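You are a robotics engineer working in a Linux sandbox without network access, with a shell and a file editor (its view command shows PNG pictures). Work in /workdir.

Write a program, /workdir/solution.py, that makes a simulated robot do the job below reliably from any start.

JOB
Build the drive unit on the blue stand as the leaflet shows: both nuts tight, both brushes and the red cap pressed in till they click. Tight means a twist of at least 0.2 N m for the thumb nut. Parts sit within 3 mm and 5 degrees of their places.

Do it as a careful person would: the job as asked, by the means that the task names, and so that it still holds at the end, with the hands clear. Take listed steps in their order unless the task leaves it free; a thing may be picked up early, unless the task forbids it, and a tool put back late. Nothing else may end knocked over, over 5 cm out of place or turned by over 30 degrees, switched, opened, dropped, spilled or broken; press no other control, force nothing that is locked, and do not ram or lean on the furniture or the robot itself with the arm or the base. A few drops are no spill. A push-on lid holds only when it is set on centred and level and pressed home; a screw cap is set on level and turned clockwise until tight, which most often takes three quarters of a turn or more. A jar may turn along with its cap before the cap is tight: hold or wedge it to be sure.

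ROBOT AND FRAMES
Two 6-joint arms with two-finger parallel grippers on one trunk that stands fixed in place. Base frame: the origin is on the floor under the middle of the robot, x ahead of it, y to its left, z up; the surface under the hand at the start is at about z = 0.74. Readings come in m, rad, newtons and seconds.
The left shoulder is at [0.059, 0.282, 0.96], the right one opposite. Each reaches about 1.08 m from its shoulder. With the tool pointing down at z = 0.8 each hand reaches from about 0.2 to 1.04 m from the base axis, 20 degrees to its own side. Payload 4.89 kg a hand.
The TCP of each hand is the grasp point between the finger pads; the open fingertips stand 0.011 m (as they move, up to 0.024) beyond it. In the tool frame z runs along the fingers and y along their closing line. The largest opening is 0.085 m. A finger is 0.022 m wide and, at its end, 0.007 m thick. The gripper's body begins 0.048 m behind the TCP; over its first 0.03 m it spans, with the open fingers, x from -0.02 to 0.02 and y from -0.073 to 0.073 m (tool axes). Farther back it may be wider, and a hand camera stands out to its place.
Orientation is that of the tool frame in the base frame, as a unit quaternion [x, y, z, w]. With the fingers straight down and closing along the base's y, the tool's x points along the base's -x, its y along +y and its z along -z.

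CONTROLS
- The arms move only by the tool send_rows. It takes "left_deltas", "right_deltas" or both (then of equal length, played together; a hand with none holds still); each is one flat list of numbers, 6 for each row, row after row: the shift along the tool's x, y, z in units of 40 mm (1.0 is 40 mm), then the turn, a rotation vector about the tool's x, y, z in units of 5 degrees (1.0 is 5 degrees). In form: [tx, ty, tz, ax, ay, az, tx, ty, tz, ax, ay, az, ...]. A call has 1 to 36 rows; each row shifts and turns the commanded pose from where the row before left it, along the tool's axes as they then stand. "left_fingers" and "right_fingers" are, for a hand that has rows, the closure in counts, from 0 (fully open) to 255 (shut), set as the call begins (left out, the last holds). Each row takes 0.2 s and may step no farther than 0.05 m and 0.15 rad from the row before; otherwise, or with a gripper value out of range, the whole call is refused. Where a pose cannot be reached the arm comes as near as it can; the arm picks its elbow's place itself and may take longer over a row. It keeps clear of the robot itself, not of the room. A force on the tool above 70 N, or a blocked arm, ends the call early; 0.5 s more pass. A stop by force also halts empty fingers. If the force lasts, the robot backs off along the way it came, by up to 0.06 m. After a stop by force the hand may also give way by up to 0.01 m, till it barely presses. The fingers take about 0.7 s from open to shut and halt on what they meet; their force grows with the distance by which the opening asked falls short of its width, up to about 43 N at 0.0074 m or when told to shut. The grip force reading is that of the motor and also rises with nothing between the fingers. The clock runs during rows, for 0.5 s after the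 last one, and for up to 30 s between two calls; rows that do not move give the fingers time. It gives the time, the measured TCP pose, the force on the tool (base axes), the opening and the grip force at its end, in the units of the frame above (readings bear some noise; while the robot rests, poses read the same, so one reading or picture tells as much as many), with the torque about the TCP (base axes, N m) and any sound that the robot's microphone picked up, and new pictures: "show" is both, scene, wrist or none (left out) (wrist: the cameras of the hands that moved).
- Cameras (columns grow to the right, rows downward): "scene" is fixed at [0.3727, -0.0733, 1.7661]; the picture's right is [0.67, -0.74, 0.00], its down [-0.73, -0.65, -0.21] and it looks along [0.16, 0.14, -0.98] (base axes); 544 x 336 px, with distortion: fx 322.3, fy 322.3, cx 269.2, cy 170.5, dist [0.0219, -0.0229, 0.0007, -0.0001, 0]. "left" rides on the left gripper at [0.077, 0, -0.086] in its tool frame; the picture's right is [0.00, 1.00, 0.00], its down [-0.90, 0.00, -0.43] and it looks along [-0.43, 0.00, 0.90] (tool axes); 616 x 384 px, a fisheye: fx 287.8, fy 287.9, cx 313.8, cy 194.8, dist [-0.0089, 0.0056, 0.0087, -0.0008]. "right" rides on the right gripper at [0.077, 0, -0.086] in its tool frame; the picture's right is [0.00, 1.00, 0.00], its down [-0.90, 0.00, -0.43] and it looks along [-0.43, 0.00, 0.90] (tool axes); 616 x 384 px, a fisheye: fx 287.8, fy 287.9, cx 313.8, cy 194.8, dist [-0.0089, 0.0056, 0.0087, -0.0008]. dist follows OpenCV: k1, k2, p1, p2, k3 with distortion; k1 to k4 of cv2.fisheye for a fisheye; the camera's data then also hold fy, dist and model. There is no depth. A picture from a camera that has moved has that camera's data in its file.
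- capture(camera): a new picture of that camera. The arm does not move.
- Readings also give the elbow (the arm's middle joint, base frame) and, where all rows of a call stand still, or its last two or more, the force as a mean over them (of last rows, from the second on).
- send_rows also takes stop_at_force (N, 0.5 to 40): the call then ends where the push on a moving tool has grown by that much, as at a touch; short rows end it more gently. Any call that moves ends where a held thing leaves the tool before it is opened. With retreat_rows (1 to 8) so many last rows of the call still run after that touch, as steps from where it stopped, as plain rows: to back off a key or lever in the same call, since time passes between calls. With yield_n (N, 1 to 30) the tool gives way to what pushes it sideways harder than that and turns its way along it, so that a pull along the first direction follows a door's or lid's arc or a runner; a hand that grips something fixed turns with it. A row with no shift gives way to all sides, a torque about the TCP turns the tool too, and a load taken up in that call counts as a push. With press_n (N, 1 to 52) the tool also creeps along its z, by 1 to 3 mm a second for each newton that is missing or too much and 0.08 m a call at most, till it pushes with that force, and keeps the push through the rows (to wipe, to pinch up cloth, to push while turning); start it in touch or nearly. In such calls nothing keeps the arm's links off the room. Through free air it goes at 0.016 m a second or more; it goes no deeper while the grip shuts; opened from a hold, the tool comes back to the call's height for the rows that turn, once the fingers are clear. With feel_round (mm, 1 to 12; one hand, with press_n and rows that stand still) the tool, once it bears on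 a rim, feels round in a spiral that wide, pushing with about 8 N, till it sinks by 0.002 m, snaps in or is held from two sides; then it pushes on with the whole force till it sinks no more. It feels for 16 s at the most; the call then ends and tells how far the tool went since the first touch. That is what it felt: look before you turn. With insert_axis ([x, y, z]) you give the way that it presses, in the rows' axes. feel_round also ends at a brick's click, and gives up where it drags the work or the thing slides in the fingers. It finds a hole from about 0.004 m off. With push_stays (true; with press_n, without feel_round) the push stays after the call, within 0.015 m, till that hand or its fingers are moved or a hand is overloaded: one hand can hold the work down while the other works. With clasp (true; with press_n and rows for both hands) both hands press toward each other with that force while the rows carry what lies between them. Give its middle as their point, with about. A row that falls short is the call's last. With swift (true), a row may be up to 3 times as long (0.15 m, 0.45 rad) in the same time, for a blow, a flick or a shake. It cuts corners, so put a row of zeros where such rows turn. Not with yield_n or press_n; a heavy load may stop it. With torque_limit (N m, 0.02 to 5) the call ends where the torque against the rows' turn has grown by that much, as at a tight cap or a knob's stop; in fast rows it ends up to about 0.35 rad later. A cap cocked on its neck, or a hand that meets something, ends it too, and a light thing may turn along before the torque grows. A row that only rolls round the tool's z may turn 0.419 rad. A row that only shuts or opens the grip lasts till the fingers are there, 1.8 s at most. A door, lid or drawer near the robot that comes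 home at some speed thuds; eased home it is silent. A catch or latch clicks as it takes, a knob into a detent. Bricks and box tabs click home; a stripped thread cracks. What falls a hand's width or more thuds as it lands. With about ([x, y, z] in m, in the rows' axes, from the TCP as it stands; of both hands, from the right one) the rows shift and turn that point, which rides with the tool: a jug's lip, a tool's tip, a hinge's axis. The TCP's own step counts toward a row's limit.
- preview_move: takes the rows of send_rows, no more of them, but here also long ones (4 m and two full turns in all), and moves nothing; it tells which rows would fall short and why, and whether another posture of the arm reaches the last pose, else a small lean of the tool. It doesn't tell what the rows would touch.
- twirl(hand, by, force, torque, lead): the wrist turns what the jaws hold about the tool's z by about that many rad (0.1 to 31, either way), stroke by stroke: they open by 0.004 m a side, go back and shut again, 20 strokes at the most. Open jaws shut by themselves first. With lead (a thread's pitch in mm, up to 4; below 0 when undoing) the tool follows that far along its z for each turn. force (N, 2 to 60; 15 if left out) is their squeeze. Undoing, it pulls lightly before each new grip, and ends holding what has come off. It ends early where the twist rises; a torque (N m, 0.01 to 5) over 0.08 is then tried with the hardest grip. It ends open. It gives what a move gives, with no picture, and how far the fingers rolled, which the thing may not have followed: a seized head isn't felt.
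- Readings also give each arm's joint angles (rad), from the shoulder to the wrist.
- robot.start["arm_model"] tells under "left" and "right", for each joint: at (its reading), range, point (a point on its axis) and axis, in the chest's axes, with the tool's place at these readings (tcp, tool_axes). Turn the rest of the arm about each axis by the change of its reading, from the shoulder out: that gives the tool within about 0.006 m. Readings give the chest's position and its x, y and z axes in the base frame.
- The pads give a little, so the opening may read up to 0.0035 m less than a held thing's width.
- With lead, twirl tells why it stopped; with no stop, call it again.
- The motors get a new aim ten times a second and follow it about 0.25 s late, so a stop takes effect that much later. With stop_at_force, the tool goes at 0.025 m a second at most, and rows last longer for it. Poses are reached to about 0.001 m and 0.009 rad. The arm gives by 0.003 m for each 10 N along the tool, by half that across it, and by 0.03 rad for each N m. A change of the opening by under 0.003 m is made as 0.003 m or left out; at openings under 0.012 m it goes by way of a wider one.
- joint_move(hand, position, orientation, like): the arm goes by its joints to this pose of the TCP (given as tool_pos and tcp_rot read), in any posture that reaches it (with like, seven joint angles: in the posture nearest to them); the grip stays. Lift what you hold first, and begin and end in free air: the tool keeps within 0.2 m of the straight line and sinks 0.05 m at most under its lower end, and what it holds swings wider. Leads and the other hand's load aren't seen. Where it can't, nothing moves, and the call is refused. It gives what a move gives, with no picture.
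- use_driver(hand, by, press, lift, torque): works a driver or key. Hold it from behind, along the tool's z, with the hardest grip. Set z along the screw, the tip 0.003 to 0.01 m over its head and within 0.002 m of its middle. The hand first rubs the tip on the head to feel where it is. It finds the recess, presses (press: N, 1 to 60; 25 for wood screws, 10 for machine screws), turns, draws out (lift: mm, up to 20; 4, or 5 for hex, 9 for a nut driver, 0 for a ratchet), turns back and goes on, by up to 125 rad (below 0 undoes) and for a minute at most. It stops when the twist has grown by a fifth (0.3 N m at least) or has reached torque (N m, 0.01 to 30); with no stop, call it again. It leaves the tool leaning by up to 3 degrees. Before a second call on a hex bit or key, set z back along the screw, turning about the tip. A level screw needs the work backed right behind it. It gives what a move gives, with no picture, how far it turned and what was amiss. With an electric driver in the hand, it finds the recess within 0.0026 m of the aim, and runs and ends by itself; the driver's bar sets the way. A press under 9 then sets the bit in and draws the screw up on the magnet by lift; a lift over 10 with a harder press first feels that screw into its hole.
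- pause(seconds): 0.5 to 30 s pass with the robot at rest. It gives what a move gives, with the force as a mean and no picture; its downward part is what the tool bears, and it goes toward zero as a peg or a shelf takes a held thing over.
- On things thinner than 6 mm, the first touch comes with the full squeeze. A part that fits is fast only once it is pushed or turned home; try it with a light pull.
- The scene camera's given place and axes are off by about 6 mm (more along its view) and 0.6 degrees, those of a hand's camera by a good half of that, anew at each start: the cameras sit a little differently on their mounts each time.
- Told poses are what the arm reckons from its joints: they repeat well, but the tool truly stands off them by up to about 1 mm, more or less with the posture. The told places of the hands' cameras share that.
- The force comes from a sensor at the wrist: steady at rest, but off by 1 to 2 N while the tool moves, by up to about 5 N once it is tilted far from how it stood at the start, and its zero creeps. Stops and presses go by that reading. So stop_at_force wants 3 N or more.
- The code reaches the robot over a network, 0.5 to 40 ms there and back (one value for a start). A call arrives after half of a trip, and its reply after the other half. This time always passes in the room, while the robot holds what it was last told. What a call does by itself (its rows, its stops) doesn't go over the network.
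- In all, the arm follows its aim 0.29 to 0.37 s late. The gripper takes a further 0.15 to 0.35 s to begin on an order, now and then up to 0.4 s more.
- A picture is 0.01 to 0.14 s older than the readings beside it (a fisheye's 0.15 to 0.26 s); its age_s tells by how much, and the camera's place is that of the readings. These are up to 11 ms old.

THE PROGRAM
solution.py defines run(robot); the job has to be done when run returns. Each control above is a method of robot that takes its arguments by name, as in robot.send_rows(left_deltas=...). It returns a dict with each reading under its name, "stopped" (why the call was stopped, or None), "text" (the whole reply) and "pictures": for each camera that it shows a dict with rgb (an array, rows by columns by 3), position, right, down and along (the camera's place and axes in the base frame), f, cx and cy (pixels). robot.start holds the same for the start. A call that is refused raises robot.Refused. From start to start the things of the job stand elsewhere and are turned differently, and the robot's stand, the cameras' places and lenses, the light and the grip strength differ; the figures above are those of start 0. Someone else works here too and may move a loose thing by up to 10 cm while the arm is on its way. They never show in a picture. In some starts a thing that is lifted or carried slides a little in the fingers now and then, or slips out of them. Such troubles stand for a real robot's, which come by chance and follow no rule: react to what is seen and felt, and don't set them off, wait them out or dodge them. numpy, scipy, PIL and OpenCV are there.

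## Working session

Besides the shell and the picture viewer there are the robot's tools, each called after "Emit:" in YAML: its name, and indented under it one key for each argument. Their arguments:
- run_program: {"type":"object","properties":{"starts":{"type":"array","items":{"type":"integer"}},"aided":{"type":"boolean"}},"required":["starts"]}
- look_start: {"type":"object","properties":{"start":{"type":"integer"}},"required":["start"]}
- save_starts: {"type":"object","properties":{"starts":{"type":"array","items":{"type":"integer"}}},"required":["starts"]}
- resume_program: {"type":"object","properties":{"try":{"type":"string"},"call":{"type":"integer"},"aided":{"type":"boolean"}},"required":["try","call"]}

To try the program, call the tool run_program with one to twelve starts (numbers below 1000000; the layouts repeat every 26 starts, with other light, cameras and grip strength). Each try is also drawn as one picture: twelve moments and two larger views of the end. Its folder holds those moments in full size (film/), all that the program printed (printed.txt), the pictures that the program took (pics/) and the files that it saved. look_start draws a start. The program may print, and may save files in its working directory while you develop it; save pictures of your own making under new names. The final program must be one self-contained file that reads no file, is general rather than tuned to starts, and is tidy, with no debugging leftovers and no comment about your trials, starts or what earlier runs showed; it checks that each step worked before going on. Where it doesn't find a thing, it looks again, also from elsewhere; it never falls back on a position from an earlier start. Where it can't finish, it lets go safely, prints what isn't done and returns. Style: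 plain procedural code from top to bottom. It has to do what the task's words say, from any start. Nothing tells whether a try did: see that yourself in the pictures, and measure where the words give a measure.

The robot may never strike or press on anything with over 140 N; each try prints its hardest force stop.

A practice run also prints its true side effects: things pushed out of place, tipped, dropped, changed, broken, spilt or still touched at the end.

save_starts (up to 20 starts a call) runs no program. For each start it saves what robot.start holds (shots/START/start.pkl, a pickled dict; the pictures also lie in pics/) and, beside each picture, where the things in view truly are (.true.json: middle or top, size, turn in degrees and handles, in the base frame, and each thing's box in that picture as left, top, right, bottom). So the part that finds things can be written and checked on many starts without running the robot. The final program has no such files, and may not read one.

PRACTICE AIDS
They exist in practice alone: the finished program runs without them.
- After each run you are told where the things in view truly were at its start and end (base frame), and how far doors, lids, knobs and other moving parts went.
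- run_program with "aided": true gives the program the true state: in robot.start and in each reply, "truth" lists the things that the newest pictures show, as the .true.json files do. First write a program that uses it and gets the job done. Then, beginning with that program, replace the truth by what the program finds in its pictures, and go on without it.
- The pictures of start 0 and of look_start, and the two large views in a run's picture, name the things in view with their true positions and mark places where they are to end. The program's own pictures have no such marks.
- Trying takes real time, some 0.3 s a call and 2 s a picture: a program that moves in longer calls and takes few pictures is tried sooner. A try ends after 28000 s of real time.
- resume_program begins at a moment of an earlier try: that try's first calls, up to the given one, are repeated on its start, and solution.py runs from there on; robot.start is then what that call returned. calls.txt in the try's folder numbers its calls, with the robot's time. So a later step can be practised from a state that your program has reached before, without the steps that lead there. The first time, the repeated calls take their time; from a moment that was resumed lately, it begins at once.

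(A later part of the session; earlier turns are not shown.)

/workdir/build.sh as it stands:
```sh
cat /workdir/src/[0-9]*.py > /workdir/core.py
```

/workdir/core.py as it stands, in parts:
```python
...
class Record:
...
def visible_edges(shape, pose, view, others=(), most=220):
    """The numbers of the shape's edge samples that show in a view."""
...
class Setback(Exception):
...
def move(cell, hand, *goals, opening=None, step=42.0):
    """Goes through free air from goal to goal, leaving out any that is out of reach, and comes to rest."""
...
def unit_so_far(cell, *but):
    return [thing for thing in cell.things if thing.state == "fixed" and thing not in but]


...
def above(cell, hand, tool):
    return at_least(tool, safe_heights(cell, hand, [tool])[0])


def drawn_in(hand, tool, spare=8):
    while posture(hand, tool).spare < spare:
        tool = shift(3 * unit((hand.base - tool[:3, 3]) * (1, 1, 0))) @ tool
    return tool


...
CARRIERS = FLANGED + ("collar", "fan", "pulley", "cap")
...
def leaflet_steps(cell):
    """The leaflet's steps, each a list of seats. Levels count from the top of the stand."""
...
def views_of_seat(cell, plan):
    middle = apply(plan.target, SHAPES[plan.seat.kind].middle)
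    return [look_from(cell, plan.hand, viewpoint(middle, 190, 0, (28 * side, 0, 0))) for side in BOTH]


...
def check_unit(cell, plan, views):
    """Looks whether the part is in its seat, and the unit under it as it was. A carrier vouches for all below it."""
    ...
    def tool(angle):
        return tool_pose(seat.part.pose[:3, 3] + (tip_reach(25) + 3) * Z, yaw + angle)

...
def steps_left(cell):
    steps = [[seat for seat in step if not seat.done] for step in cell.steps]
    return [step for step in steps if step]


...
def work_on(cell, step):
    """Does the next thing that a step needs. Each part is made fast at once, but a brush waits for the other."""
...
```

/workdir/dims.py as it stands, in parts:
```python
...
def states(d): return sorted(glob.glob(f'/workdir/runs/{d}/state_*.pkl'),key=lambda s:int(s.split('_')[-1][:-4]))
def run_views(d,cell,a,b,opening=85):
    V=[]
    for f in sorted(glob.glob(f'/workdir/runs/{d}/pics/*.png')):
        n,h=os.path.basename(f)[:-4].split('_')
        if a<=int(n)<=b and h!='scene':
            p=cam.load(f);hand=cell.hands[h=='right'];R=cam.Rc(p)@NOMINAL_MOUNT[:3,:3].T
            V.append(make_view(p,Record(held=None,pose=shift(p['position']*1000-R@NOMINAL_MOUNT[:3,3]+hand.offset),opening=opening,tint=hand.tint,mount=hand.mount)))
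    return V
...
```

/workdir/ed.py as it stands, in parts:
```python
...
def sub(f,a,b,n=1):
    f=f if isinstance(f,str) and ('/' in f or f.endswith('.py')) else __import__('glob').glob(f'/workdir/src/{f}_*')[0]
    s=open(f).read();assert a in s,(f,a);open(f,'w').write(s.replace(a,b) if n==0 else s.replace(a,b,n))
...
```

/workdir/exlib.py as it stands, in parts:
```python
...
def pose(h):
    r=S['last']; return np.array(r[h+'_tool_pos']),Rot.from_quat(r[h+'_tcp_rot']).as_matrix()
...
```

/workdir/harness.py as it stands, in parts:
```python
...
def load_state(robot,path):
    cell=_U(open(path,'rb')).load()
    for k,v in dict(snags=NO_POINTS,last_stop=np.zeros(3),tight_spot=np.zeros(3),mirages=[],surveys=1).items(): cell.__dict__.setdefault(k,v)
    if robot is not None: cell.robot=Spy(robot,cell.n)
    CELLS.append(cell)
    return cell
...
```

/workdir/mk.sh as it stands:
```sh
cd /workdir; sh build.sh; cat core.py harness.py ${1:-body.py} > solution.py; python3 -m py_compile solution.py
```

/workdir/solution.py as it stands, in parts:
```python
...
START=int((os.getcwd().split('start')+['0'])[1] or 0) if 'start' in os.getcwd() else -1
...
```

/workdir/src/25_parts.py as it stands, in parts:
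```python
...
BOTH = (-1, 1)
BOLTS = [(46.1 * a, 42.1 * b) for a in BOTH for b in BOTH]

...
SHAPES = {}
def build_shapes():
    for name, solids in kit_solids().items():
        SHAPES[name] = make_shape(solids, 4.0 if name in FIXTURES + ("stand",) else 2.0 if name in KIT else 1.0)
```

```bash
cd /workdir; python3 - <<'EOF'
from ed import *
sub(25,"BOLTS = [(46.1 * a, 42.1 * b) for a in BOTH for b in BOTH]","BOLTS = list(itertools.product((-46.1, 46.1), (-42.1, 42.1)))")
EOF
sh build.sh; python3 strip.py; python3 t32.py runs/03[2-5]* 2>&1 | tail -50; cat all11.sh; cat t11.py
```

```text
unused globals {'run'}
2354 lines; long: []
032_start106 washer advanced #56 [ 0.1  0.1 -0. ] [-0.  4.  0.] -> [ 0.3  0.2 -0. ] [0. 0. 0.] True
032_start126 short sleeve grasp #11 [ 1.5  0.2 -2.7] [ 0. -0.  0.] -> [ 1.5  0.2 -2.7] [ 0. -0.  0.] True
032_start126 short sleeve inhand #12 [ 1.5  0.3 -2.7] [ 0. -0.  0.] -> [ 0.1  0.2 -0. ] [0. 3. 0.] True
032_start127 long sleeve inhand #31 [ 0.2  0.1 -2.8] [ 0. -2.  0.] -> [ 0.2  0.1 -2.9] [ 0. -2.  0.] True
032_start140 washer grasp #66 [-0.   0.1 -3.1] [0. 0. 0.] -> [-0.   0.1 -3.1] [0. 0. 0.] True
033_start110 fan grasp #94 [0.  0.3 3.2] [ 0. -2. -0.] -> [0.  0.3 3.3] [ 0. -2. -0.] True
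033_start110 fan inhand #95 [0.  0.4 3.3] [ 0. -2. -0.] -> [0.1 0.3 3.2] [ 0. -2. -0.] True
033_start111 nut grasp #65 [-0.4  0.2 -0.4] [-0. -3. -0.] -> [-0.9  0.2 -0.7] [0. 3. 0.] True
033_start112 short sleeve grasp #16 [-2.7  0.1  0.5] [-0. -3.  0.] -> [-2.7  0.1  0.5] [-0. -3.  0.] True
034_start128 short sleeve grasp #10 [-2.8 -0.   0.4] [ 0. -3. -0.] -> [-2.8 -0.   0.4] [ 0. -3. -0.] True
035_start125 washer advanced #51 [-0.4  0.1 -0.1] [-0.  4.  0.] -> [-0.5  0.1 -0. ] [0. 0. 0.] True
035_start27 collar grasp #83 [ 0.3 -0.   0.8] [0. 4. 0.] -> [ 0.3 -0.   0.8] [0. 3. 0.] True
035_start30 short sleeve grasp #18 [ 0.4 -0.  -1.6] [ -0. -11.  -0.] -> [-0.4 -0.  -0.3] [-0. -1.  0.] True
035_start30 short sleeve inhand #19 [ 0.3 -0.  -1.7] [ -0. -12.  -0.] -> [-0.4 -0.  -0.3] [-0. -0.  0.] True
035_start30 short sleeve advanced #26 [-0.3 -0.   0.4] [-0. 18. -0.] -> [ 0.   0.1 -0. ] [ 0. -1. -0.] True
035_start30 short sleeve felt #27 [ 0.4  0.  -0.4] [-0. 17. -0.] -> [ 0.  0. -0.] [ 0. -2. -0.] True
035_start30 short sleeve advanced #28 [ 0.2  0.  -0.3] [-0. 18. -0.] -> [0. 0. 0.] [0. 0. 0.] False
cd /workdir; sh build.sh; (python3 t11.py $(seq 0 2 25) > /tmp/a.txt 2>&1 & sleep 2; python3 t11.py $(seq 1 2 25) > /tmp/b.txt 2>&1; wait); sort -s -n /tmp/a.txt /tmp/b.txt
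from dims import *
import sys
build_shapes();base=load_state(None,'s20_78.pkl')
for i in map(int,sys.argv[1:]):
    cell=load_state(None,f'cells/{i}.pkl');out=[];t=time.time();cell.steps=leaflet_steps(cell);cell.set_aside=[]
    for th in [x for x in cell.things if hemmed_in(cell,x)]:
        p=plan_aside(cell,th);out.append(f'CLEAR {th.kind} {(middle_of(th)-cell.stand.pose[:3,3])[:2].round()} '+(f'p{p.grip.pitch} w{p.grip.width:.0f} c{p.pick_cost:.1f}' if p else 'FAIL'))
        if p: th.pose=p.target
    for step in cell.steps:
      for seat in step:
        for n in range(4):
            parts=[x for x in cell.things if x.kind==seat.kind and x.state=='loose']
            if not parts: out.append(f'NO {seat.kind}');break
            th=min(parts,key=lambda part:(len(lying_on(cell,part)),-part.score))
            p=next_move(cell,th,seat)
            if not p: out.append(f'FAIL {seat.kind} {middle_of(th).round()}');th.pose=seat.poses[0];th.state='fixed';break
            if p.seat is not seat or p.pick_cost>2.9 or (p.cost-p.pick_cost-p.grip.cost)>3.9 or abs(p.grip.pitch)>45 and seat.kind not in('brush','armature'):
                out.append(f"{'' if p.seat is seat else 'ASIDE('+seat.kind+') '}{p.thing.kind} {p.hand.name[0]} p{p.grip.pitch} w{p.grip.width:.0f} lean{angle_between(p.pick[:3,2],-Z):.0f} c{p.pick_cost:.1f}/{(p.cost-p.pick_cost-p.grip.cost):.1f}")
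            p.thing.pose=p.target;cell.set_aside.append(p.thing)
            if p.seat is seat: p.thing.state='fixed';break
    print(i,f'{time.time()-t:.0f}s','; '.join(out),flush=True)
```

```bash
cd /workdir; cp /tmp/a.txt /tmp/a_old.txt; cp /tmp/b.txt /tmp/b_old.txt; sed -i 's/cell.steps=leaflet_steps(cell);cell.set_aside=\[\]$/cell.steps=leaflet_steps(cell);cell.set_aside=[];cell.clutter=np.vstack([cell.clutter]+[apply(cell.stand.pose, np.column_stack([circle(12, *bolt, 12), np.full(12, 8)])) for bolt in BOLTS])/' t11.py; time sh all11.sh | cut -c1-420
```

```text
0 34s 
1 40s collar l p75 w18 lean18 c2.8/5.4
2 40s ASIDE(armature) armature r p-105 w39 lean16 c0.7/1.0
3 49s 
4 40s short sleeve l p75 w13 lean15 c0.6/4.1
5 27s armature r p-75 w24 lean25 c3.8/2.2
6 45s long sleeve l p75 w13 lean15 c2.1/4.1
7 76s ASIDE(nut) nut l p-135 w25 lean45 c1.5/1.7
8 64s ASIDE(bearing) armature l p90 w39 lean1 c0.1/0.0; ASIDE(bearing) bearing l p60 w30 lean31 c2.3/2.3
9 31s ASIDE(shield) armature l p-90 w39 lean1 c0.0/0.0; long sleeve l p-75 w13 lean15 c0.5/4.1
10 41s CLEAR long sleeve [-5. 34.] p30 w13 c1.7; long sleeve l p-75 w13 lean15 c0.5/4.1
11 48s long sleeve r p-45 w13 lean45 c3.1/3.5
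12 59s CLEAR armature [ 12. -40.] p-90 w39 c5.9; ASIDE(nut) nut l p150 w25 lean30 c1.1/2.2; nut l p60 w25 lean30 c1.0/2.4
13 50s CLEAR armature [ 4. 51.] p90 w39 c4.4; cap l p75 w17 lean15 c1.2/4.4
14 26s ASIDE(shield) bracket r p0 w56 lean1 c0.1/0.0; ASIDE(shield) armature l p-75 w24 lean25 c2.8/1.9
15 28s 
16 40s ASIDE(shield) armature r p-90 w39 lean30 c3.6/0.1; long sleeve r p75 w13 lean15 c0.6/4.8
17 43s ASIDE(armature) armature r p-90 w39 lean1 c0.1/0.1; long sleeve l p-75 w13 lean15 c0.5/5.0
18 34s ASIDE(short sleeve) short sleeve r p-90 w13 lean0 c1.5/0.0; short sleeve l p75 w13 lean15 c0.5/4.7; short sleeve r p-60 w13 lean30 c1.3/3.6
19 45s CLEAR nut [-35.  34.] p-15 w25 c3.7; ASIDE(armature) armature r p-90 w39 lean6 c0.3/0.2
20 27s 
21 38s long sleeve l p75 w13 lean15 c1.0/4.5
22 43s collar r p60 w18 lean46 c1.7/4.2
23 48s ASIDE(armature) bracket l p0 w56 lean14 c1.4/0.0
24 46s short sleeve l p60 w13 lean30 c1.1/3.6; long sleeve r p75 w13 lean15 c0.6/4.1
25 43s 
real	9m32.043s
user	18m9.151s
sys	0m0.655s
```

```bash
cd /workdir; sort -s -n /tmp/a_old.txt /tmp/b_old.txt | cut -c1-300
```

```text
0 29s 
1 30s collar l p75 w18 lean18 c2.8/5.4
2 31s ASIDE(armature) armature r p-105 w39 lean16 c0.7/1.0
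3 40s 
4 36s short sleeve l p75 w13 lean15 c0.6/4.1
5 24s armature r p-75 w24 lean25 c3.8/2.2
6 43s long sleeve l p75 w13 lean15 c2.1/4.1
7 64s ASIDE(nut) nut l p-135 w25 lean45 c1.5/1.7
8 57s ASIDE(bearing) armature l p90 w39 lean1 c0.1/0.0; ASIDE(bearing) bearing l p60 w30 lean31 c2.3/2.3
9 27s ASIDE(shield) armature l p-90 w39 lean1 c0.0/0.0; long sleeve l p-75 w13 lean15 c0.5/4.1
10 28s CLEAR long sleeve [-5. 34.] p30 w13 c1.7; long sleeve l p-75 w13 lean15 c0.5/4.1
11 37s long sleeve r p-45 w13 lean45 c3.1/3.5
12 40s CLEAR armature [ 12. -40.] p-90 w39 c5.9; ASIDE(nut) nut r p-135 w25 lean45 c1.6/2.0
13 37s CLEAR armature [ 4. 51.] p90 w39 c4.4; cap l p75 w17 lean15 c1.2/4.4
14 18s ASIDE(shield) bracket r p0 w56 lean1 c0.1/0.0; ASIDE(shield) armature l p-75 w24 lean25 c2.8/1.9
15 21s 
16 30s ASIDE(shield) armature r p-90 w39 lean30 c3.6/0.1; long sleeve r p75 w13 lean15 c0.6/4.8
17 32s ASIDE(armature) armature r p-90 w39 lean1 c0.1/0.1; long sleeve l p-75 w13 lean15 c0.5/5.0
18 22s ASIDE(short sleeve) short sleeve r p-90 w13 lean0 c1.5/0.0; short sleeve l p75 w13 lean15 c0.5/4.7; short sleeve r p-60 w13 lean30 c1.3/3.6
19 30s CLEAR nut [-35.  34.] p-30 w25 c2.7; ASIDE(armature) armature r p-90 w39 lean6 c0.3/0.2
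20 18s 
21 24s long sleeve l p75 w13 lean15 c1.0/4.5
22 30s collar r p60 w18 lean46 c1.7/4.2
23 28s ASIDE(armature) bracket l p0 w56 lean14 c1.4/0.0
24 31s short sleeve l p60 w13 lean30 c1.1/3.6; long sleeve r p75 w13 lean15 c0.6/4.1
25 26s 
```

```bash
cd /workdir; cat > t33.py <<'EOF'
from dims import *
import sys
build_shapes();G=sys.modules[move.__module__].__dict__;G['note']=lambda *a,**k:print('  ',*a);G['checkpoint']=lambda *a:None
G['views_of_seat']=lambda c,p:[V,V];G['search_round']=lambda *a:print('   search') or []
for d,ns in (('035_start30',(231,260)),('035_start27',(213,288,394))):
    caps=[int(l.split()[0]) for l in open(f'runs/{d}/calls.txt') if 'capture' in l]
    pics=sorted(p for p in [int(os.path.basename(f).split('_')[0]) for f in glob.glob(f'runs/{d}/pics/*.png')] if p>0)
    for n in ns:
        c=load_state(None,f'runs/{d}/state_{n}.pkl');m=pics[np.searchsorted(caps,c.n)-1];V=run_views(d,c,m,m,c.plan.hand.opening)[0]
        for s in sum(c.steps,[]): s.done=bool(s.part) and s is not c.plan.seat
        try: check_unit(c,c.plan,[V]);print(d,n,c.plan.seat.kind,'ok')
        except Setback as e: print(d,n,e)
        print('     ',[[s.kind for s in st] for st in steps_left(c)][:3])
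c=load_state(None,'cells/0.pkl');c.steps=leaflet_steps(c);c.robot=Record(Refused=KeyError);L=[]
def f(c,s): L.append(s.kind);s.part=1 if np.random.rand()<.7 else None
G.update(fill=f,screw_down=lambda c,s:L.append('SCREW'),press_brushes=lambda c,s:L.append(f'PRESS{len(s)}'),press_cap=lambda c,s:L.append('CAP'))
while steps_left(c): work_on(c,steps_left(c)[0])
print(L)
EOF
python3 t33.py; sh mk.sh
```

```text
   unit 1 [[0.69], [0.6]]
035_start30 231 short sleeve ok
      [['short sleeve', 'short sleeve'], ['field'], ['armature']]
   unit 3 [[0.04, 0.04, 0.04], [-0.04, -0.04, -0.04]]
035_start30 260 the shield is not in its seat
      [['shield'], ['bearing', 'short sleeve', 'short sleeve'], ['field']]
   unit 3 [[0.3, 0.3, 0.3], [0.0, 0.0, 0.0]]
035_start27 213 the shield is not in its seat
      [['shield'], ['bearing', 'short sleeve', 'short sleeve'], ['field']]
   unit 1 [[0.37], [0.67]]
035_start27 288 bearing ok
      [['bearing', 'washer', 'washer'], ['nut', 'nut'], ['brush', 'brush']]
   unit 1 [[0.48], [0.53]]
035_start27 394 brush ok
      [['brush', 'brush'], ['collar'], ['fan']]
['shield', 'shield', 'bearing', 'short sleeve', 'short sleeve', 'short sleeve', 'field', 'field', 'field', 'field', 'armature', 'long sleeve', 'long sleeve', 'long sleeve', 'bracket', 'bearing', 'bearing', 'washer', 'washer', 'nut', 'SCREW', 'nut', 'SCREW', 'brush', 'brush', 'brush', 'brush', 'brush', 'PRESS2', 'collar', 'fan', 'fan', 'fan', 'pulley', 'cap', 'cap', 'cap', 'CAP']
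```

```bash
cd /workdir; cat > t34.py <<'EOF'
from dims import *
import sys
build_shapes();G=sys.modules[move.__module__].__dict__
d='035_start27'
def lf(cell,hand,tool,opening=85):
    for _ in range(2): tool=above(cell,hand,drawn_in(hand,tool,14))
    v=run_views(d,cell,589,589,85)[0];v.tool=tool;v.pose=tool@hand.mount;return v
G['look_from']=lf
for s in states(d):
    c=load_state(None,s);p=c.plan
    if p.seat.part is not p.thing: continue
    V=views_of_seat(c,p);car=[x for x in sum(c.steps,[]) if x.part and x.kind in CARRIERS][-1].part
    print(p.seat.kind,[(v.pose[:3,3]-c.stand.pose[:3,3]).round() for v in V][:1],[[len(visible_edges(SHAPES[t.kind],t.pose,v,unit_so_far(c,t))) for v in V] for t in (p.thing,car)])
EOF
python3 t34.py
```

```text
shield [array([-38.,  87., 264.])] [[220, 220], [220, 220]]
bearing [array([-41.,  90., 262.])] [[150, 148], [220, 220]]
short sleeve [array([  1.,  87., 223.])] [[66, 66], [220, 220]]
short sleeve [array([-77.,  86., 223.])] [[67, 66], [220, 220]]
field [array([-38.,  87., 262.])] [[220, 220], [220, 220]]
armature [array([-38.,  87., 271.])] [[183, 176], [189, 187]]
long sleeve [array([  1.,  87., 284.])] [[76, 75], [179, 177]]
long sleeve [array([-77.,  86., 309.])] [[76, 75], [178, 177]]
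bracket [array([-38.,  87., 299.])] [[219, 220], [219, 220]]
bearing [array([-43.,  88., 313.])] [[114, 114], [201, 201]]
washer [array([  1.,  87., 310.])] [[55, 58], [176, 183]]
washer [array([-77.,  86., 310.])] [[55, 58], [192, 197]]
nut [array([-28.,  69., 325.])] [[164, 165], [188, 176]]
nut [array([-77.,  86., 325.])] [[164, 162], [177, 179]]
brush [array([-41.,  60., 292.])] [[44, 76], [176, 165]]
brush [array([-38., 117., 292.])] [[75, 46], [167, 163]]
collar [array([-46.,  86., 325.])] [[61, 61], [61, 61]]
fan [array([-38.,  87., 338.])] [[220, 220], [220, 220]]
pulley [array([-38.,  87., 353.])] [[198, 199], [198, 199]]
cap [array([-38.,  87., 371.])] [[105, 104], [105, 104]]
```

```bash
cd /workdir; cat body.py > body36.py; cat >> body36.py <<'EOF'

_cu=check_unit
def check_unit(cell,plan,views):
    _cu(cell,plan,views+views_of_seat(cell,plan) if len(views)==1 and START in (115,119) else views)
EOF
sh mk.sh body36.py; tail -8 solution.py
```

```text
def torque_log(cell,hand,place,yaw): pass
_mc=make_cell
def make_cell(robot):
    cell=_mc(Spy(robot));CELLS.append(cell);return cell

_cu=check_unit
def check_unit(cell,plan,views):
    _cu(cell,plan,views+views_of_seat(cell,plan) if len(views)==1 and START in (115,119) else views)
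```

Emit:
run_program:
  starts: [108,115,119,129]

```text
start 108: the program ran to its end; ended at 1444 s after 671 calls; force stops 0; side effects: none; picture: runs/036_start108/film.png
truly, at the start (base frame, m): end shield middle [0.747, 0.171, 0.803], turned 116.0 degrees; field stack middle [0.689, 0.278, 0.763], turned -76.0 degrees; motor armature middle [0.721, -0.16, 0.76], turned 84.0 degrees; brush bracket middle [0.678, -0.026, 0.756], turned -13.0 degrees; ball bearing middle [0.582, -0.074, 0.759], turned -90.0 degrees; short sleeve middle [0.713, 0.091, 0.753], turned 0.0 degrees; long sleeve middle [0.517, 0.108, 0.757], turned 156.0 degrees; thick washer middle [0.448, 0.323, 0.758], turned -84.0 degrees; ball bearing middle [0.582, -0.128, 0.759], turned -90.0 degrees; short sleeve middle [0.63, 0.132, 0.746], turned -180.0 degrees; long sleeve middle [0.756, 0.345, 0.757], turned 137.0 degrees; thick washer middle [0.455, 0.269, 0.758], turned -84.0 degrees; shaft collar middle [0.423, -0.238, 0.747], turned 131.0 degrees; cooling fan middle [0.485, 0.044, 0.746], turned -165.0 degrees; belt pulley middle [0.447, -0.048, 0.749], turned 14.0 degrees; thumb nut middle [0.762, 0.06, 0.747], turned 31.0 degrees
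truly, at the end (base frame, m): end shield middle [0.615, 0.05, 0.843], turned -89.0 degrees; field stack middle [0.616, 0.05, 0.83], turned -89.0 degrees; motor armature middle [0.615, 0.05, 0.85], turned 48.0 degrees; brush bracket middle [0.615, 0.05, 0.878], turned -89.0 degrees; ball bearing middle [0.615, 0.05, 0.892], turned -97.0 degrees; short sleeve middle [0.576, 0.05, 0.801], turned 1.0 degrees; long sleeve middle [0.654, 0.051, 0.862], turned 157.0 degrees; thick washer middle [0.577, 0.05, 0.889], turned -87.0 degrees; ball bearing middle [0.615, 0.05, 0.792], turned -88.0 degrees; short sleeve middle [0.654, 0.051, 0.801], turned 19.0 degrees; long sleeve middle [0.576, 0.05, 0.862], turned 138.0 degrees; thick washer middle [0.654, 0.051, 0.889], turned -87.0 degrees; shaft collar middle [0.616, 0.05, 0.904], turned 130.0 degrees; cooling fan middle [0.615, 0.05, 0.918], turned -150.0 degrees; belt pulley middle [0.616, 0.051, 0.933], turned 14.0 degrees; thumb nut middle [0.576, 0.05, 0.898], turned 18.0 degrees
.8] Tz0.01 o18.0 
   inhand [-0.01  0.22 -0.  ] [ 0. -0. -0.] -1 0.51 0.51 #94
   pin rod's end [-0.57 -0.03] 0.73 #95
   pin shaft's end [-0.29  0.21] 0.76 #96
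   before [-0.36 -0.27 58.19]
   advanced [-0.26 -0.07  1.09] 0.00 F[ 0.5 -0.1  1.4] Tz0.01 o18.0 ['stopped in row 16  FORCE']
   pin rod's end [0.11 0.21] 0.76 #97
   pin rod's end [-0.61 -0.01] 0.79 #98
   pin shaft's end [-0.22  0.33] 0.76 #99
   unit 1 [[0.71], [0.71]]
== state 604: collar  3336s cpu264 clock1300
   PLAN fan left 0 56 [1.18 0.02 1.19] True
   closely [-0.56  0.46 -0.  ] 0.81 0.79 #100
   grasp  F[-1.   1.1  0.7] Tz0.03 o55.5 
   inhand [0.05 0.41 0.13] [ 0.01 -1.42  0.14] -6 0.75 0.73 #101
   pin rod's end [-0.11 -0.19] 0.76 #102
   before [-0.16  1.21 42.45]
   advanced [0.34 0.51 0.65] 0.00 F[-0.5  0.9  1.9] Tz0.04 o55.5 ['stopped in row 14  FORCE']
   pin rod's end [-0.01 -0.28] 0.75 #103
   pin shaft's end [0.25 0.41] 0.85 #104
   unit 1 [[0.68], [0.68]]
== state 623: fan  3403s cpu268 clock1341
   PLAN pulley right 0 40 [1.29 0.   1.29] True
   closely [-0.12 -0.07 -0.  ] 0.72 0.67 #105
   grasp  F[ 0.9 -0.1  0.6] Tz0.00 o39.7 
   inhand [0.02 0.39 0.19] [ 0.09 -0.64 -0.02] -6 0.59 0.58 #106
   pin rod's end [-0.47 -0.23] 0.76 #107
   before [ 1.02  0.99 31.6 ]
   advanced [0.12 0.39 0.8 ] 0.00 F[0.3 0.  0.9] Tz0.00 o39.7 ['stopped in row 13  FORCE']
   pin rod's end [-0.58  0.05] 0.72 #108
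   pin shaft's end [-0.07  0.27] 0.66 #109
   unit 1 [[0.78], [0.78]]
== state 642: pulley  3476s cpu272 clock1379
   PLAN cap right -30 17 [2.32 1.65 6.49] True
   closely [0.67 0.32 0.  ] 0.84 0.63 #110
   grasp  F[2.  0.6 1.4] Tz-0.12 o16.7 
   inhand [-0.55  0.46  0.16] [-0.36 -1.98  0.05] -6 0.78 0.74 #111
   pin rod's end [ 0.52 -0.53] 0.84 #112
   pin rod's end [ 0.12 -1.04] 0.84 #113
   before [ 0.14 -0.25 12.19]
   advanced [ 0.24 -0.35  1.79] 0.00 F[1.9 0.3 2.7] Tz-0.11 o16.7 ['stopped in row 8 ( FORCE']
   pin rod's end [ 0.58 -0.2 ] 0.83 #114
   pin rod's end [ 0.04 -0.82] 0.84 #115
   unit 1 [[0.86], [0.86]]
== state 660: cap  3556s cpu287 clock1422
   press 0.75 [ 0.65 -0.24  2.05] F[ 0.6 -0.3  4.4] Tz0.00 o0.0 
   press -0.75 [ 0.75 -0.14  2.05] F[ 0.5 -0.1  6.5] Tz0.00 o0.0 
   press -2.25 [ 0.55 -0.04  1.95] F[ 0.7 -0.3  8.2] Tz0.00 o0.0 
   press -3.75 [ 0.85 -0.04  0.95] F[ 0.3 -0.6 11.1] Tz0.00 o0.0 ['heard: snap']
   press -5.25 [ 0.55 -0.04  0.85] F[ 0.7 -0.7 12.5] Tz0.00 o0.0 
   press -6.75 [0.55 0.06 0.75] F[ 0.8 -0.7 16.1] Tz0.00 o0.0 
The drive unit is built.

start 115: the program ran to its end; ended at 1611 s after 792 calls; force stops 0; side effects: none; picture: runs/036_start115/film.png
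truly, at the start (base frame, m): end shield middle [0.649, 0.276, 0.803], turned 5.0 degrees; field stack middle [0.665, 0.411, 0.763], turned 99.0 degrees; motor armature middle [0.413, -0.016, 0.758], turned -144.0 degrees; brush bracket middle [0.687, 0.096, 0.756], turned 173.0 degrees; ball bearing middle [0.547, 0.018, 0.759], turned -93.0 degrees; short sleeve middle [0.579, 0.344, 0.753], turned 6.0 degrees; long sleeve middle [0.536, 0.117, 0.763], turned -25.0 degrees; thick washer middle [0.424, 0.41, 0.758], turned -85.0 degrees; ball bearing middle [0.544, -0.036, 0.759], turned -93.0 degrees; short sleeve middle [0.542, 0.192, 0.759], turned 75.0 degrees; long sleeve middle [0.677, 0.172, 0.757], turned -115.0 degrees; thick washer middle [0.429, 0.356, 0.758], turned -85.0 degrees; shaft collar middle [0.411, -0.139, 0.747], turned -67.0 degrees; cooling fan middle [0.378, -0.113, 0.746], turned -85.0 degrees; belt pulley middle [0.461, 0.177, 0.749], turned 26.0 degrees; thumb nut middle [0.376, 0.155, 0.747], turned 10.0 degrees
truly, at the end (base frame, m): end shield middle [0.565, 0.15, 0.843], turned 90.0 degrees; field stack middle [0.565, 0.15, 0.83], turned 90.0 degrees; motor armature middle [0.565, 0.15, 0.85], turned 149.0 degrees; brush bracket middle [0.565, 0.15, 0.878], turned 90.0 degrees; short sleeve middle [0.605, 0.149, 0.801], turned 7.0 degrees; long sleeve middle [0.604, 0.15, 0.862], turned -27.0 degrees; thick washer middle [0.604, 0.15, 0.889], turned -84.0 degrees; ball bearing middle [0.565, 0.15, 0.792], turned -83.0 degrees; short sleeve middle [0.527, 0.15, 0.801], turned 84.0 degrees; long sleeve middle [0.527, 0.15, 0.862], turned -109.0 degrees; cooling fan middle [0.566, 0.15, 0.918], turned -91.0 degrees; belt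 pulley middle [0.566, 0.15, 0.933], turned 25.0 degrees; thumb nut middle [0.604, 0.15, 0.898], turned -21.0 degrees; thumb nut middle [0.526, 0.15, 0.898], turned -132.0 degrees; carbon brush middle [0.566, 0.18, 0.871], turned 178.0 degrees; carbon brush middle [0.565, 0.119, 0.871], turned 7.0 degrees
   inhand [-0.06  0.17  2.69] [-0.01  0.83 -0.08] -4 0.71 0.54 #96
   pin rod's end [-0.1  0.4] 0.81 #97
   pin shaft's end [0.06 0.5 ] 0.67 #98
   before [ 0.16 -0.43 58.82]
   advanced [ 0.36 -0.13  0.22] 0.00 F[ 0.4 -0.2  0.9] Tz0.01 o17.6 ['stopped in row 17  FORCE']
   pin rod's end [0.07 0.27] 0.79 #99
   pin shaft's end [0.25 0.58] 0.77 #100
   unit 3 [[0.69, 0.67, 0.66], [0.69, 0.67, 0.66]]
== state 712: collar  3557s cpu297 clock1470
   PLAN fan right 0 56 [1.18 0.01 1.19] True
   closely [ 0.04 -0.23 -0.  ] 0.82 0.80 #101
   grasp  F[-0.2  0.4  0.7] Tz0.00 o55.4 
   inhand [0.1  0.43 0.  ] [-0.   -0.01  0.05] -1 0.76 0.76 #102
   pin rod's end [0.13 0.46] 0.76 #103
   before [ 0.18  0.35 43.1 ]
   advanced [0.38 0.05 0.4 ] 0.00 F[-0.1  0.6  1.6] Tz0.00 o55.4 ['stopped in row 14  FORCE']
   pin rod's end [-0.31 -0.57] 0.68 #104
   pin shaft's end [-0.04  0.32] 0.84 #105
   unit 3 [[0.69, 0.77, 0.69], [0.69, 0.77, 0.69]]
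== state 734: fan  3637s cpu302 clock1508
   PLAN pulley left 0 40 [1.29 0.   1.29] True
   closely [-0.19 -0.13 -0.  ] 0.77 0.74 #106
   grasp  F[ 0.6 -0.4  1.6] Tz0.02 o39.6 
   inhand [-0.02  0.19  0.  ] [ 0.   -0.01 -0.  ] -1 0.63 0.63 #107
   pin rod's end [-0.25 -0.65] 0.72 #108
   before [ 0.46 -0.34 30.69]
   advanced [-0.39  0.52  0.3 ] 0.00 F[ 1.1 -0.1  2.2] Tz0.04 o39.6 ['stopped in row 12  FORCE']
   pin rod's end [-0.24 -0.72] 0.74 #109
   pin shaft's end [-0.13  0.12] 0.68 #110
   unit 3 [[0.79, 0.77, 0.8], [0.79, 0.77, 0.8]]
== state 757: pulley  3723s cpu308 clock1553
   PLAN cap left 0 17 [1.18 0.02 2.71] True
   closely [0.01 0.27 0.  ] 0.88 0.84 #111
   grasp  F[ 0.4 -0.2  1.9] Tz0.03 o16.9 
   inhand [-0.06  0.21 -0.4 ] [0.11 0.39 0.01] -6 0.84 0.82 #112
   pin rod's end [-0.13 -1.18] 0.71 #113
   pin shaft's end [-0.21  0.23] 0.68 #114
   before [ 0.23 -0.34 11.6 ]
   advanced [ 0.73 -0.54  1.5 ] 0 F[ 0.6 -0.1  2.8] Tz0.03 o16.9 ['stopped in row 8 ( FORCE']
   pin rod's end [-0.16 -0.54] 0.73 #115
   unit 3 [[0.85, 0.82, 0.82], [0.85, 0.82, 0.82]]
== state 781: cap  3796s cpu311 clock1592
   press -0.44 [ 0.55 -0.38  0.86] F[0.4 0.  5.8] Tz0.02 o0.0 
   press -1.94 [ 0.85 -0.38  0.76] F[0.3 0.  8.1] Tz0.02 o0.0 
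   press -3.44 [ 0.95 -0.68  0.86] F[ 0.4  0.3 10.2] Tz0.02 o0.0 
   press -4.94 [ 1.25 -0.48 -0.44] F[-0.1  0.2 12.4] Tz0.02 o0.0 ['heard: snap']
   press -6.44 [ 1.05 -0.88 -0.44] F[ 0.3  0.8 13.6] Tz0.02 o0.0 
   press -7.94 [ 1.35 -0.68 -0.54] F[-0.5  1.3 19.2] Tz0.02 o0.0 
The drive unit is built.

start 119: the program ran to its end; ended at 1353 s after 686 calls; force stops 0; side effects: none; picture: runs/036_start119/film.png
truly, at the start (base frame, m): end shield middle [0.701, 0.079, 0.803], turned -86.0 degrees; field stack middle [0.65, 0.241, 0.763], turned -9.0 degrees; motor armature middle [0.624, -0.075, 0.761], turned 171.0 degrees; brush bracket middle [0.715, 0.004, 0.762], turned 31.0 degrees; ball bearing middle [0.557, -0.009, 0.759], turned -93.0 degrees; short sleeve middle [0.393, 0.457, 0.753], turned 102.0 degrees; long sleeve middle [0.376, 0.134, 0.757], turned -49.0 degrees; thick washer middle [0.473, 0.371, 0.758], turned -90.0 degrees; ball bearing middle [0.555, -0.062, 0.759], turned -93.0 degrees; short sleeve middle [0.644, 0.383, 0.753], turned -49.0 degrees; long sleeve middle [0.402, 0.268, 0.757], turned -8.0 degrees; thick washer middle [0.473, 0.317, 0.758], turned -90.0 degrees; shaft collar middle [0.386, -0.071, 0.747], turned -2.0 degrees; cooling fan middle [0.408, -0.207, 0.746], turned 166.0 degrees; belt pulley middle [0.458, 0.08, 0.749], turned -85.0 degrees; thumb nut middle [0.603, 0.459, 0.747], turned -104.0 degrees
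truly, at the end (base frame, m): end shield middle [0.565, 0.1, 0.843], turned -90.0 degrees; field stack middle [0.565, 0.1, 0.83], turned -90.0 degrees; motor armature middle [0.565, 0.1, 0.85], turned -157.0 degrees; brush bracket middle [0.565, 0.1, 0.878], turned 90.0 degrees; ball bearing middle [0.565, 0.1, 0.792], turned -165.0 degrees; short sleeve middle [0.605, 0.1, 0.801], turned 102.0 degrees; long sleeve middle [0.526, 0.1, 0.862], turned -59.0 degrees; thick washer middle [0.527, 0.1, 0.889], turned -90.0 degrees; ball bearing middle [0.565, 0.1, 0.892], turned -101.0 degrees; short sleeve middle [0.526, 0.1, 0.801], turned -49.0 degrees; long sleeve middle [0.605, 0.1, 0.862], turned -18.0 degrees; thick washer middle [0.604, 0.1, 0.889], turned -90.0 degrees; shaft collar middle [0.565, 0.1, 0.904], turned -3.0 degrees; cooling fan middle [0.565, 0.1, 0.918], turned 180.0 degrees; belt pulley middle [0.565, 0.1, 0.933], turned -84.0 degrees; thumb nut middle [0.526, 0.1, 0.898], turned -113.0 degrees
.01 -0.02 -0.  ] [-0. -0. -0.] -1 0.61 0.61 #83
   pin rod's end [-0.35 -0.31] 0.72 #84
   pin shaft's end [-0.29 -0.04] 0.73 #85
   before [-0.3  -0.76 58.09]
   advanced [ 0.26 -0.26  1.19] 0.00 F[0.6 0.2 0.6] Tz0.03 o18.0 ['stopped in row 17  FORCE']
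   pin rod's end [-0.47 -0.36] 0.73 #86
   pin shaft's end [-0.24 -0.06] 0.83 #87
   unit 3 [[0.65, 0.61, 0.63], [0.65, 0.61, 0.63]]
== state 606: collar  2790s cpu207 clock1208
   PLAN fan right 0 56 [1.18 0.02 1.19] True
   closely [ 0.32 -0.15 -0.  ] 0.86 0.77 #88
   grasp  F[ 0.5 -0.4  2.9] Tz0.02 o55.6 
   inhand [ 0.03 -0.    0.23] [ 0.07 -1.76  0.15] -6 0.76 0.73 #89
   pin rod's end [-0.21 -0.28] 0.77 #90
   before [ 0.35 -0.27 43.99]
   advanced [0.55 0.13 0.49] 0.00 F[-0.1 -0.5  0.6] Tz0.00 o55.6 ['stopped in row 14  FORCE']
   pin rod's end [-0.04  0.29] 0.73 #91
   pin rod's end [-0.64  0.01] 0.70 #92
   pin shaft's end [-0.4   0.04] 0.82 #93
   unit 3 [[0.72, 0.72, 0.68], [0.72, 0.72, 0.68]]
== state 628: fan  2873s cpu210 clock1246
   PLAN pulley left 0 40 [1.29 0.51 1.8 ] True
   closely [0.36 0.45 0.  ] 0.78 0.71 #94
   grasp  F[ 0.6 -0.2  0.4] Tz0.01 o40.0 
   inhand [0.04 0.3  0.  ] [-0.   -0.01 -0.  ] -1 0.57 0.57 #95
   pin rod's end [0.29 0.25] 0.75 #96
   before [-0.35  0.6  31.19]
   advanced [0.1  0.6  0.49] 0.00 F[ 0.5 -0.4  1.5] Tz0.01 o40.0 ['stopped in row 12  FORCE']
   pin rod's end [0.11 0.19] 0.72 #97
   pin shaft's end [0.31 0.25] 0.59 #98
   unit 3 [[0.77, 0.81, 0.78], [0.77, 0.81, 0.78]]
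== state 651: pulley  2953s cpu215 clock1291
   PLAN cap right 0 17 [1.18 0.   2.69] True
   closely [-0.08  0.12  0.  ] 0.90 0.86 #99
   grasp  F[0.9 0.  0.4] Tz0.02 o16.8 
   inhand [ 0.05  0.04 -0.31] [ 0.04 -1.09 -0.  ] -6 0.85 0.85 #100
   pin rod's end [-0.58  0.22] 0.76 #101
   pin shaft's end [-0.42  0.21] 0.70 #102
   before [ 0.4  -0.27 12.7 ]
   advanced [-0.45  0.03  1.8 ] 0.00 F[ 0.9 -0.5  1.3] Tz0.01 o16.8 ['stopped in row 8 ( FORCE']
   pin rod's end [-0.37  0.12] 0.74 #103
   unit 3 [[0.86, 0.83, 0.84], [0.86, 0.83, 0.84]]
== state 675: cap  3018s cpu218 clock1333
   press 0.35 [0.07 0.62 1.75] F[ 0.6 -0.1  3.9] Tz0.02 o0.0 
   press -1.15 [0.17 0.72 1.65] F[ 0.3 -0.2  6. ] Tz0.01 o0.0 
   press -2.65 [0.27 0.82 1.55] F[ 0.5 -0.5  7.6] Tz0.02 o0.0 
   press -4.15 [0.17 0.32 0.65] F[ 0.2 -0.5  9.7] Tz0.03 o0.0 ['heard: snap']
   press -5.65 [0.37 0.62 0.65] F[-0.1 -0.6 11.8] Tz0.01 o0.0 
   press -7.15 [0.17 0.82 0.55] F[ 0.7  0.  16.1] Tz0.03 o0.0 
The drive unit is built.

start 129: the program ran to its end; ended at 1311 s after 659 calls; force stops 0; side effects: none; picture: runs/036_start129/film.png
truly, at the start (base frame, m): end shield middle [0.858, 0.207, 0.803], turned -28.0 degrees; field stack middle [0.852, 0.069, 0.763], turned -97.0 degrees; motor armature middle [0.638, 0.172, 0.76], turned -67.0 degrees; brush bracket middle [0.515, -0.077, 0.756], turned -149.0 degrees; ball bearing middle [0.687, -0.017, 0.759], turned -86.0 degrees; short sleeve middle [0.767, 0.26, 0.753], turned 68.0 degrees; long sleeve middle [0.73, 0.469, 0.757], turned -12.0 degrees; thick washer middle [0.607, 0.381, 0.758], turned -90.0 degrees; ball bearing middle [0.691, -0.071, 0.759], turned -86.0 degrees; short sleeve middle [0.771, 0.222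, 0.753], turned 73.0 degrees; long sleeve middle [0.544, 0.23, 0.757], turned -164.0 degrees; thick washer middle [0.607, 0.327, 0.758], turned -90.0 degrees; shaft collar middle [0.566, -0.225, 0.747], turned 72.0 degrees; cooling fan middle [0.545, -0.102, 0.746], turned -74.0 degrees; belt pulley middle [0.577, 0.119, 0.749], turned -22.0 degrees; thumb nut middle [0.728, 0.06, 0.753], turned -55.0 degrees
truly, at the end (base frame, m): end shield middle [0.715, 0.1, 0.843], turned -90.0 degrees; field stack middle [0.716, 0.1, 0.83], turned -90.0 degrees; motor armature middle [0.715, 0.1, 0.85], turned -13.0 degrees; brush bracket middle [0.715, 0.1, 0.878], turned -90.0 degrees; ball bearing middle [0.715, 0.1, 0.792], turned -96.0 degrees; short sleeve middle [0.677, 0.1, 0.801], turned 68.0 degrees; long sleeve middle [0.676, 0.1, 0.862], turned -22.0 degrees; thick washer middle [0.677, 0.099, 0.889], turned -90.0 degrees; ball bearing middle [0.715, 0.1, 0.892], turned -90.0 degrees; short sleeve middle [0.755, 0.1, 0.801], turned 163.0 degrees; long sleeve middle [0.754, 0.1, 0.862], turned -175.0 degrees; thick washer middle [0.755, 0.1, 0.889], turned -90.0 degrees; shaft collar middle [0.715, 0.1, 0.904], turned 73.0 degrees; cooling fan middle [0.715, 0.1, 0.918], turned -60.0 degrees; belt pulley middle [0.715, 0.1, 0.933], turned -30.0 degrees; thumb nut middle [0.754, 0.1, 0.898], turned -81.0 degrees
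 0.] -1 0.47 0.47 #85
   pin rod's end [0.03 0.05] 0.75 #86
   pin shaft's end [-0.33  0.93] 0.68 #87
   before [-0.72  0.55 58.3 ]
   advanced [-0.02 -0.05  0.3 ] 0.00 F[-0.1  0.6  1.3] Tz-0.01 o18.0 ['stopped in row 17  FORCE']
   pin rod's end [0.06 0.59] 0.76 #88
   pin shaft's end [-0.23  1.1 ] 0.74 #89
   unit 1 [[0.69], [0.69]]
== state 581: collar  3120s cpu261 clock1172
   PLAN fan right 0 56 [1.18 0.02 1.19] True
   closely [ 0.19  0.28 -0.  ] 0.80 0.75 #90
   grasp  F[0.4 0.9 1.3] Tz0.00 o55.5 
   inhand [0.06 0.67 0.  ] [ 0.   -0.01  0.06] -1 0.76 0.76 #91
   pin rod's end [-0.06 -0.41] 0.65 #92
   before [-0.64  1.32 43.31]
   advanced [0.16 0.22 0.41] 0.00 F[0.3 1.  1.6] Tz0.01 o55.5 ['stopped in row 14  FORCE']
   pin rod's end [-0.06  0.68] 0.74 #93
   pin shaft's end [-0.35  1.1 ] 0.84 #94
   unit 1 [[0.65], [0.65]]
== state 599: fan  3184s cpu265 clock1204
   PLAN pulley left 0 40 [1.29 0.   1.29] True
   closely [ 4.71 -9.11 -0.  ] 0.40 0.40 #95
   search pulley [(array([585., 109., 749.]), np.float64(0.75), 0)]
   PLAN pulley left 0 40 [1.29 0.01 1.3 ] True
   closely [ 0.52  0.23 -0.  ] 0.72 0.68 #96
   grasp  F[ 0.1  0.1 -0.5] Tz0.02 o39.3 
   inhand [ 0.02  0.26 -0.  ] [-0. -0. -0.] -1 0.56 0.56 #97
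   pin rod's end [-0.01 -0.05] 0.79 #98
   before [-0.07  1.68 31.  ]
   advanced [0.23 1.18 0.7 ] 0.00 F[ 0.2 -0.1 -0.2] Tz0.01 o39.3 ['stopped in row 11  FORCE']
   pin rod's end [0.12 0.14] 0.73 #99
   pin shaft's end [0.11 0.81] 0.73 #100
   unit 1 [[0.76], [0.76]]
== state 630: pulley  3292s cpu277 clock1264
   PLAN cap left 0 17 [1.38 0.   2.89] True
   closely [0.02 0.82 0.  ] 0.85 0.83 #101
   grasp  F[-0.6 -0.3 -0.2] Tz0.01 o16.8 
   inhand [-0.04  0.31 -0.42] [0.12 0.21 0.04] -6 0.84 0.81 #102
   pin rod's end [-0.05 -0.14] 0.77 #103
   pin shaft's end [0.08 0.78] 0.68 #104
   before [ 0.    1.38 11.52]
   advanced [0.2  0.88 1.32] 0.00 F[-0.4 -0.2  0.8] Tz0.02 o16.8 ['stopped in row 8 ( FORCE']
   pin rod's end [-0.04 -0.15] 0.75 #105
   unit 1 [[0.86], [0.86]]
== state 648: cap  3353s cpu280 clock1293
   press -0.44 [ 0.23 -0.35  0.96] F[0.1 0.  3.4] Tz0.04 o0.0 
   press -1.94 [ 0.43 -0.45  0.86] F[-0.1  0.1  5.3] Tz0.03 o0.0 
   press -3.44 [ 0.63 -0.55  0.76] F[-0.4  0.1  7.1] Tz0.03 o0.0 
   press -4.94 [ 0.33 -0.55 -0.24] F[-0.2  0.   9.2] Tz0.02 o0.0 ['heard: snap']
   press -6.44 [ 0.53 -0.75 -0.24] F[-0.4  0.1 11.3] Tz0.01 o0.0 
   press -7.94 [ 0.33 -0.55 -0.34] F[-0.3 -0.2 14.8] Tz0.02 o0.0 
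The drive unit is built.
```

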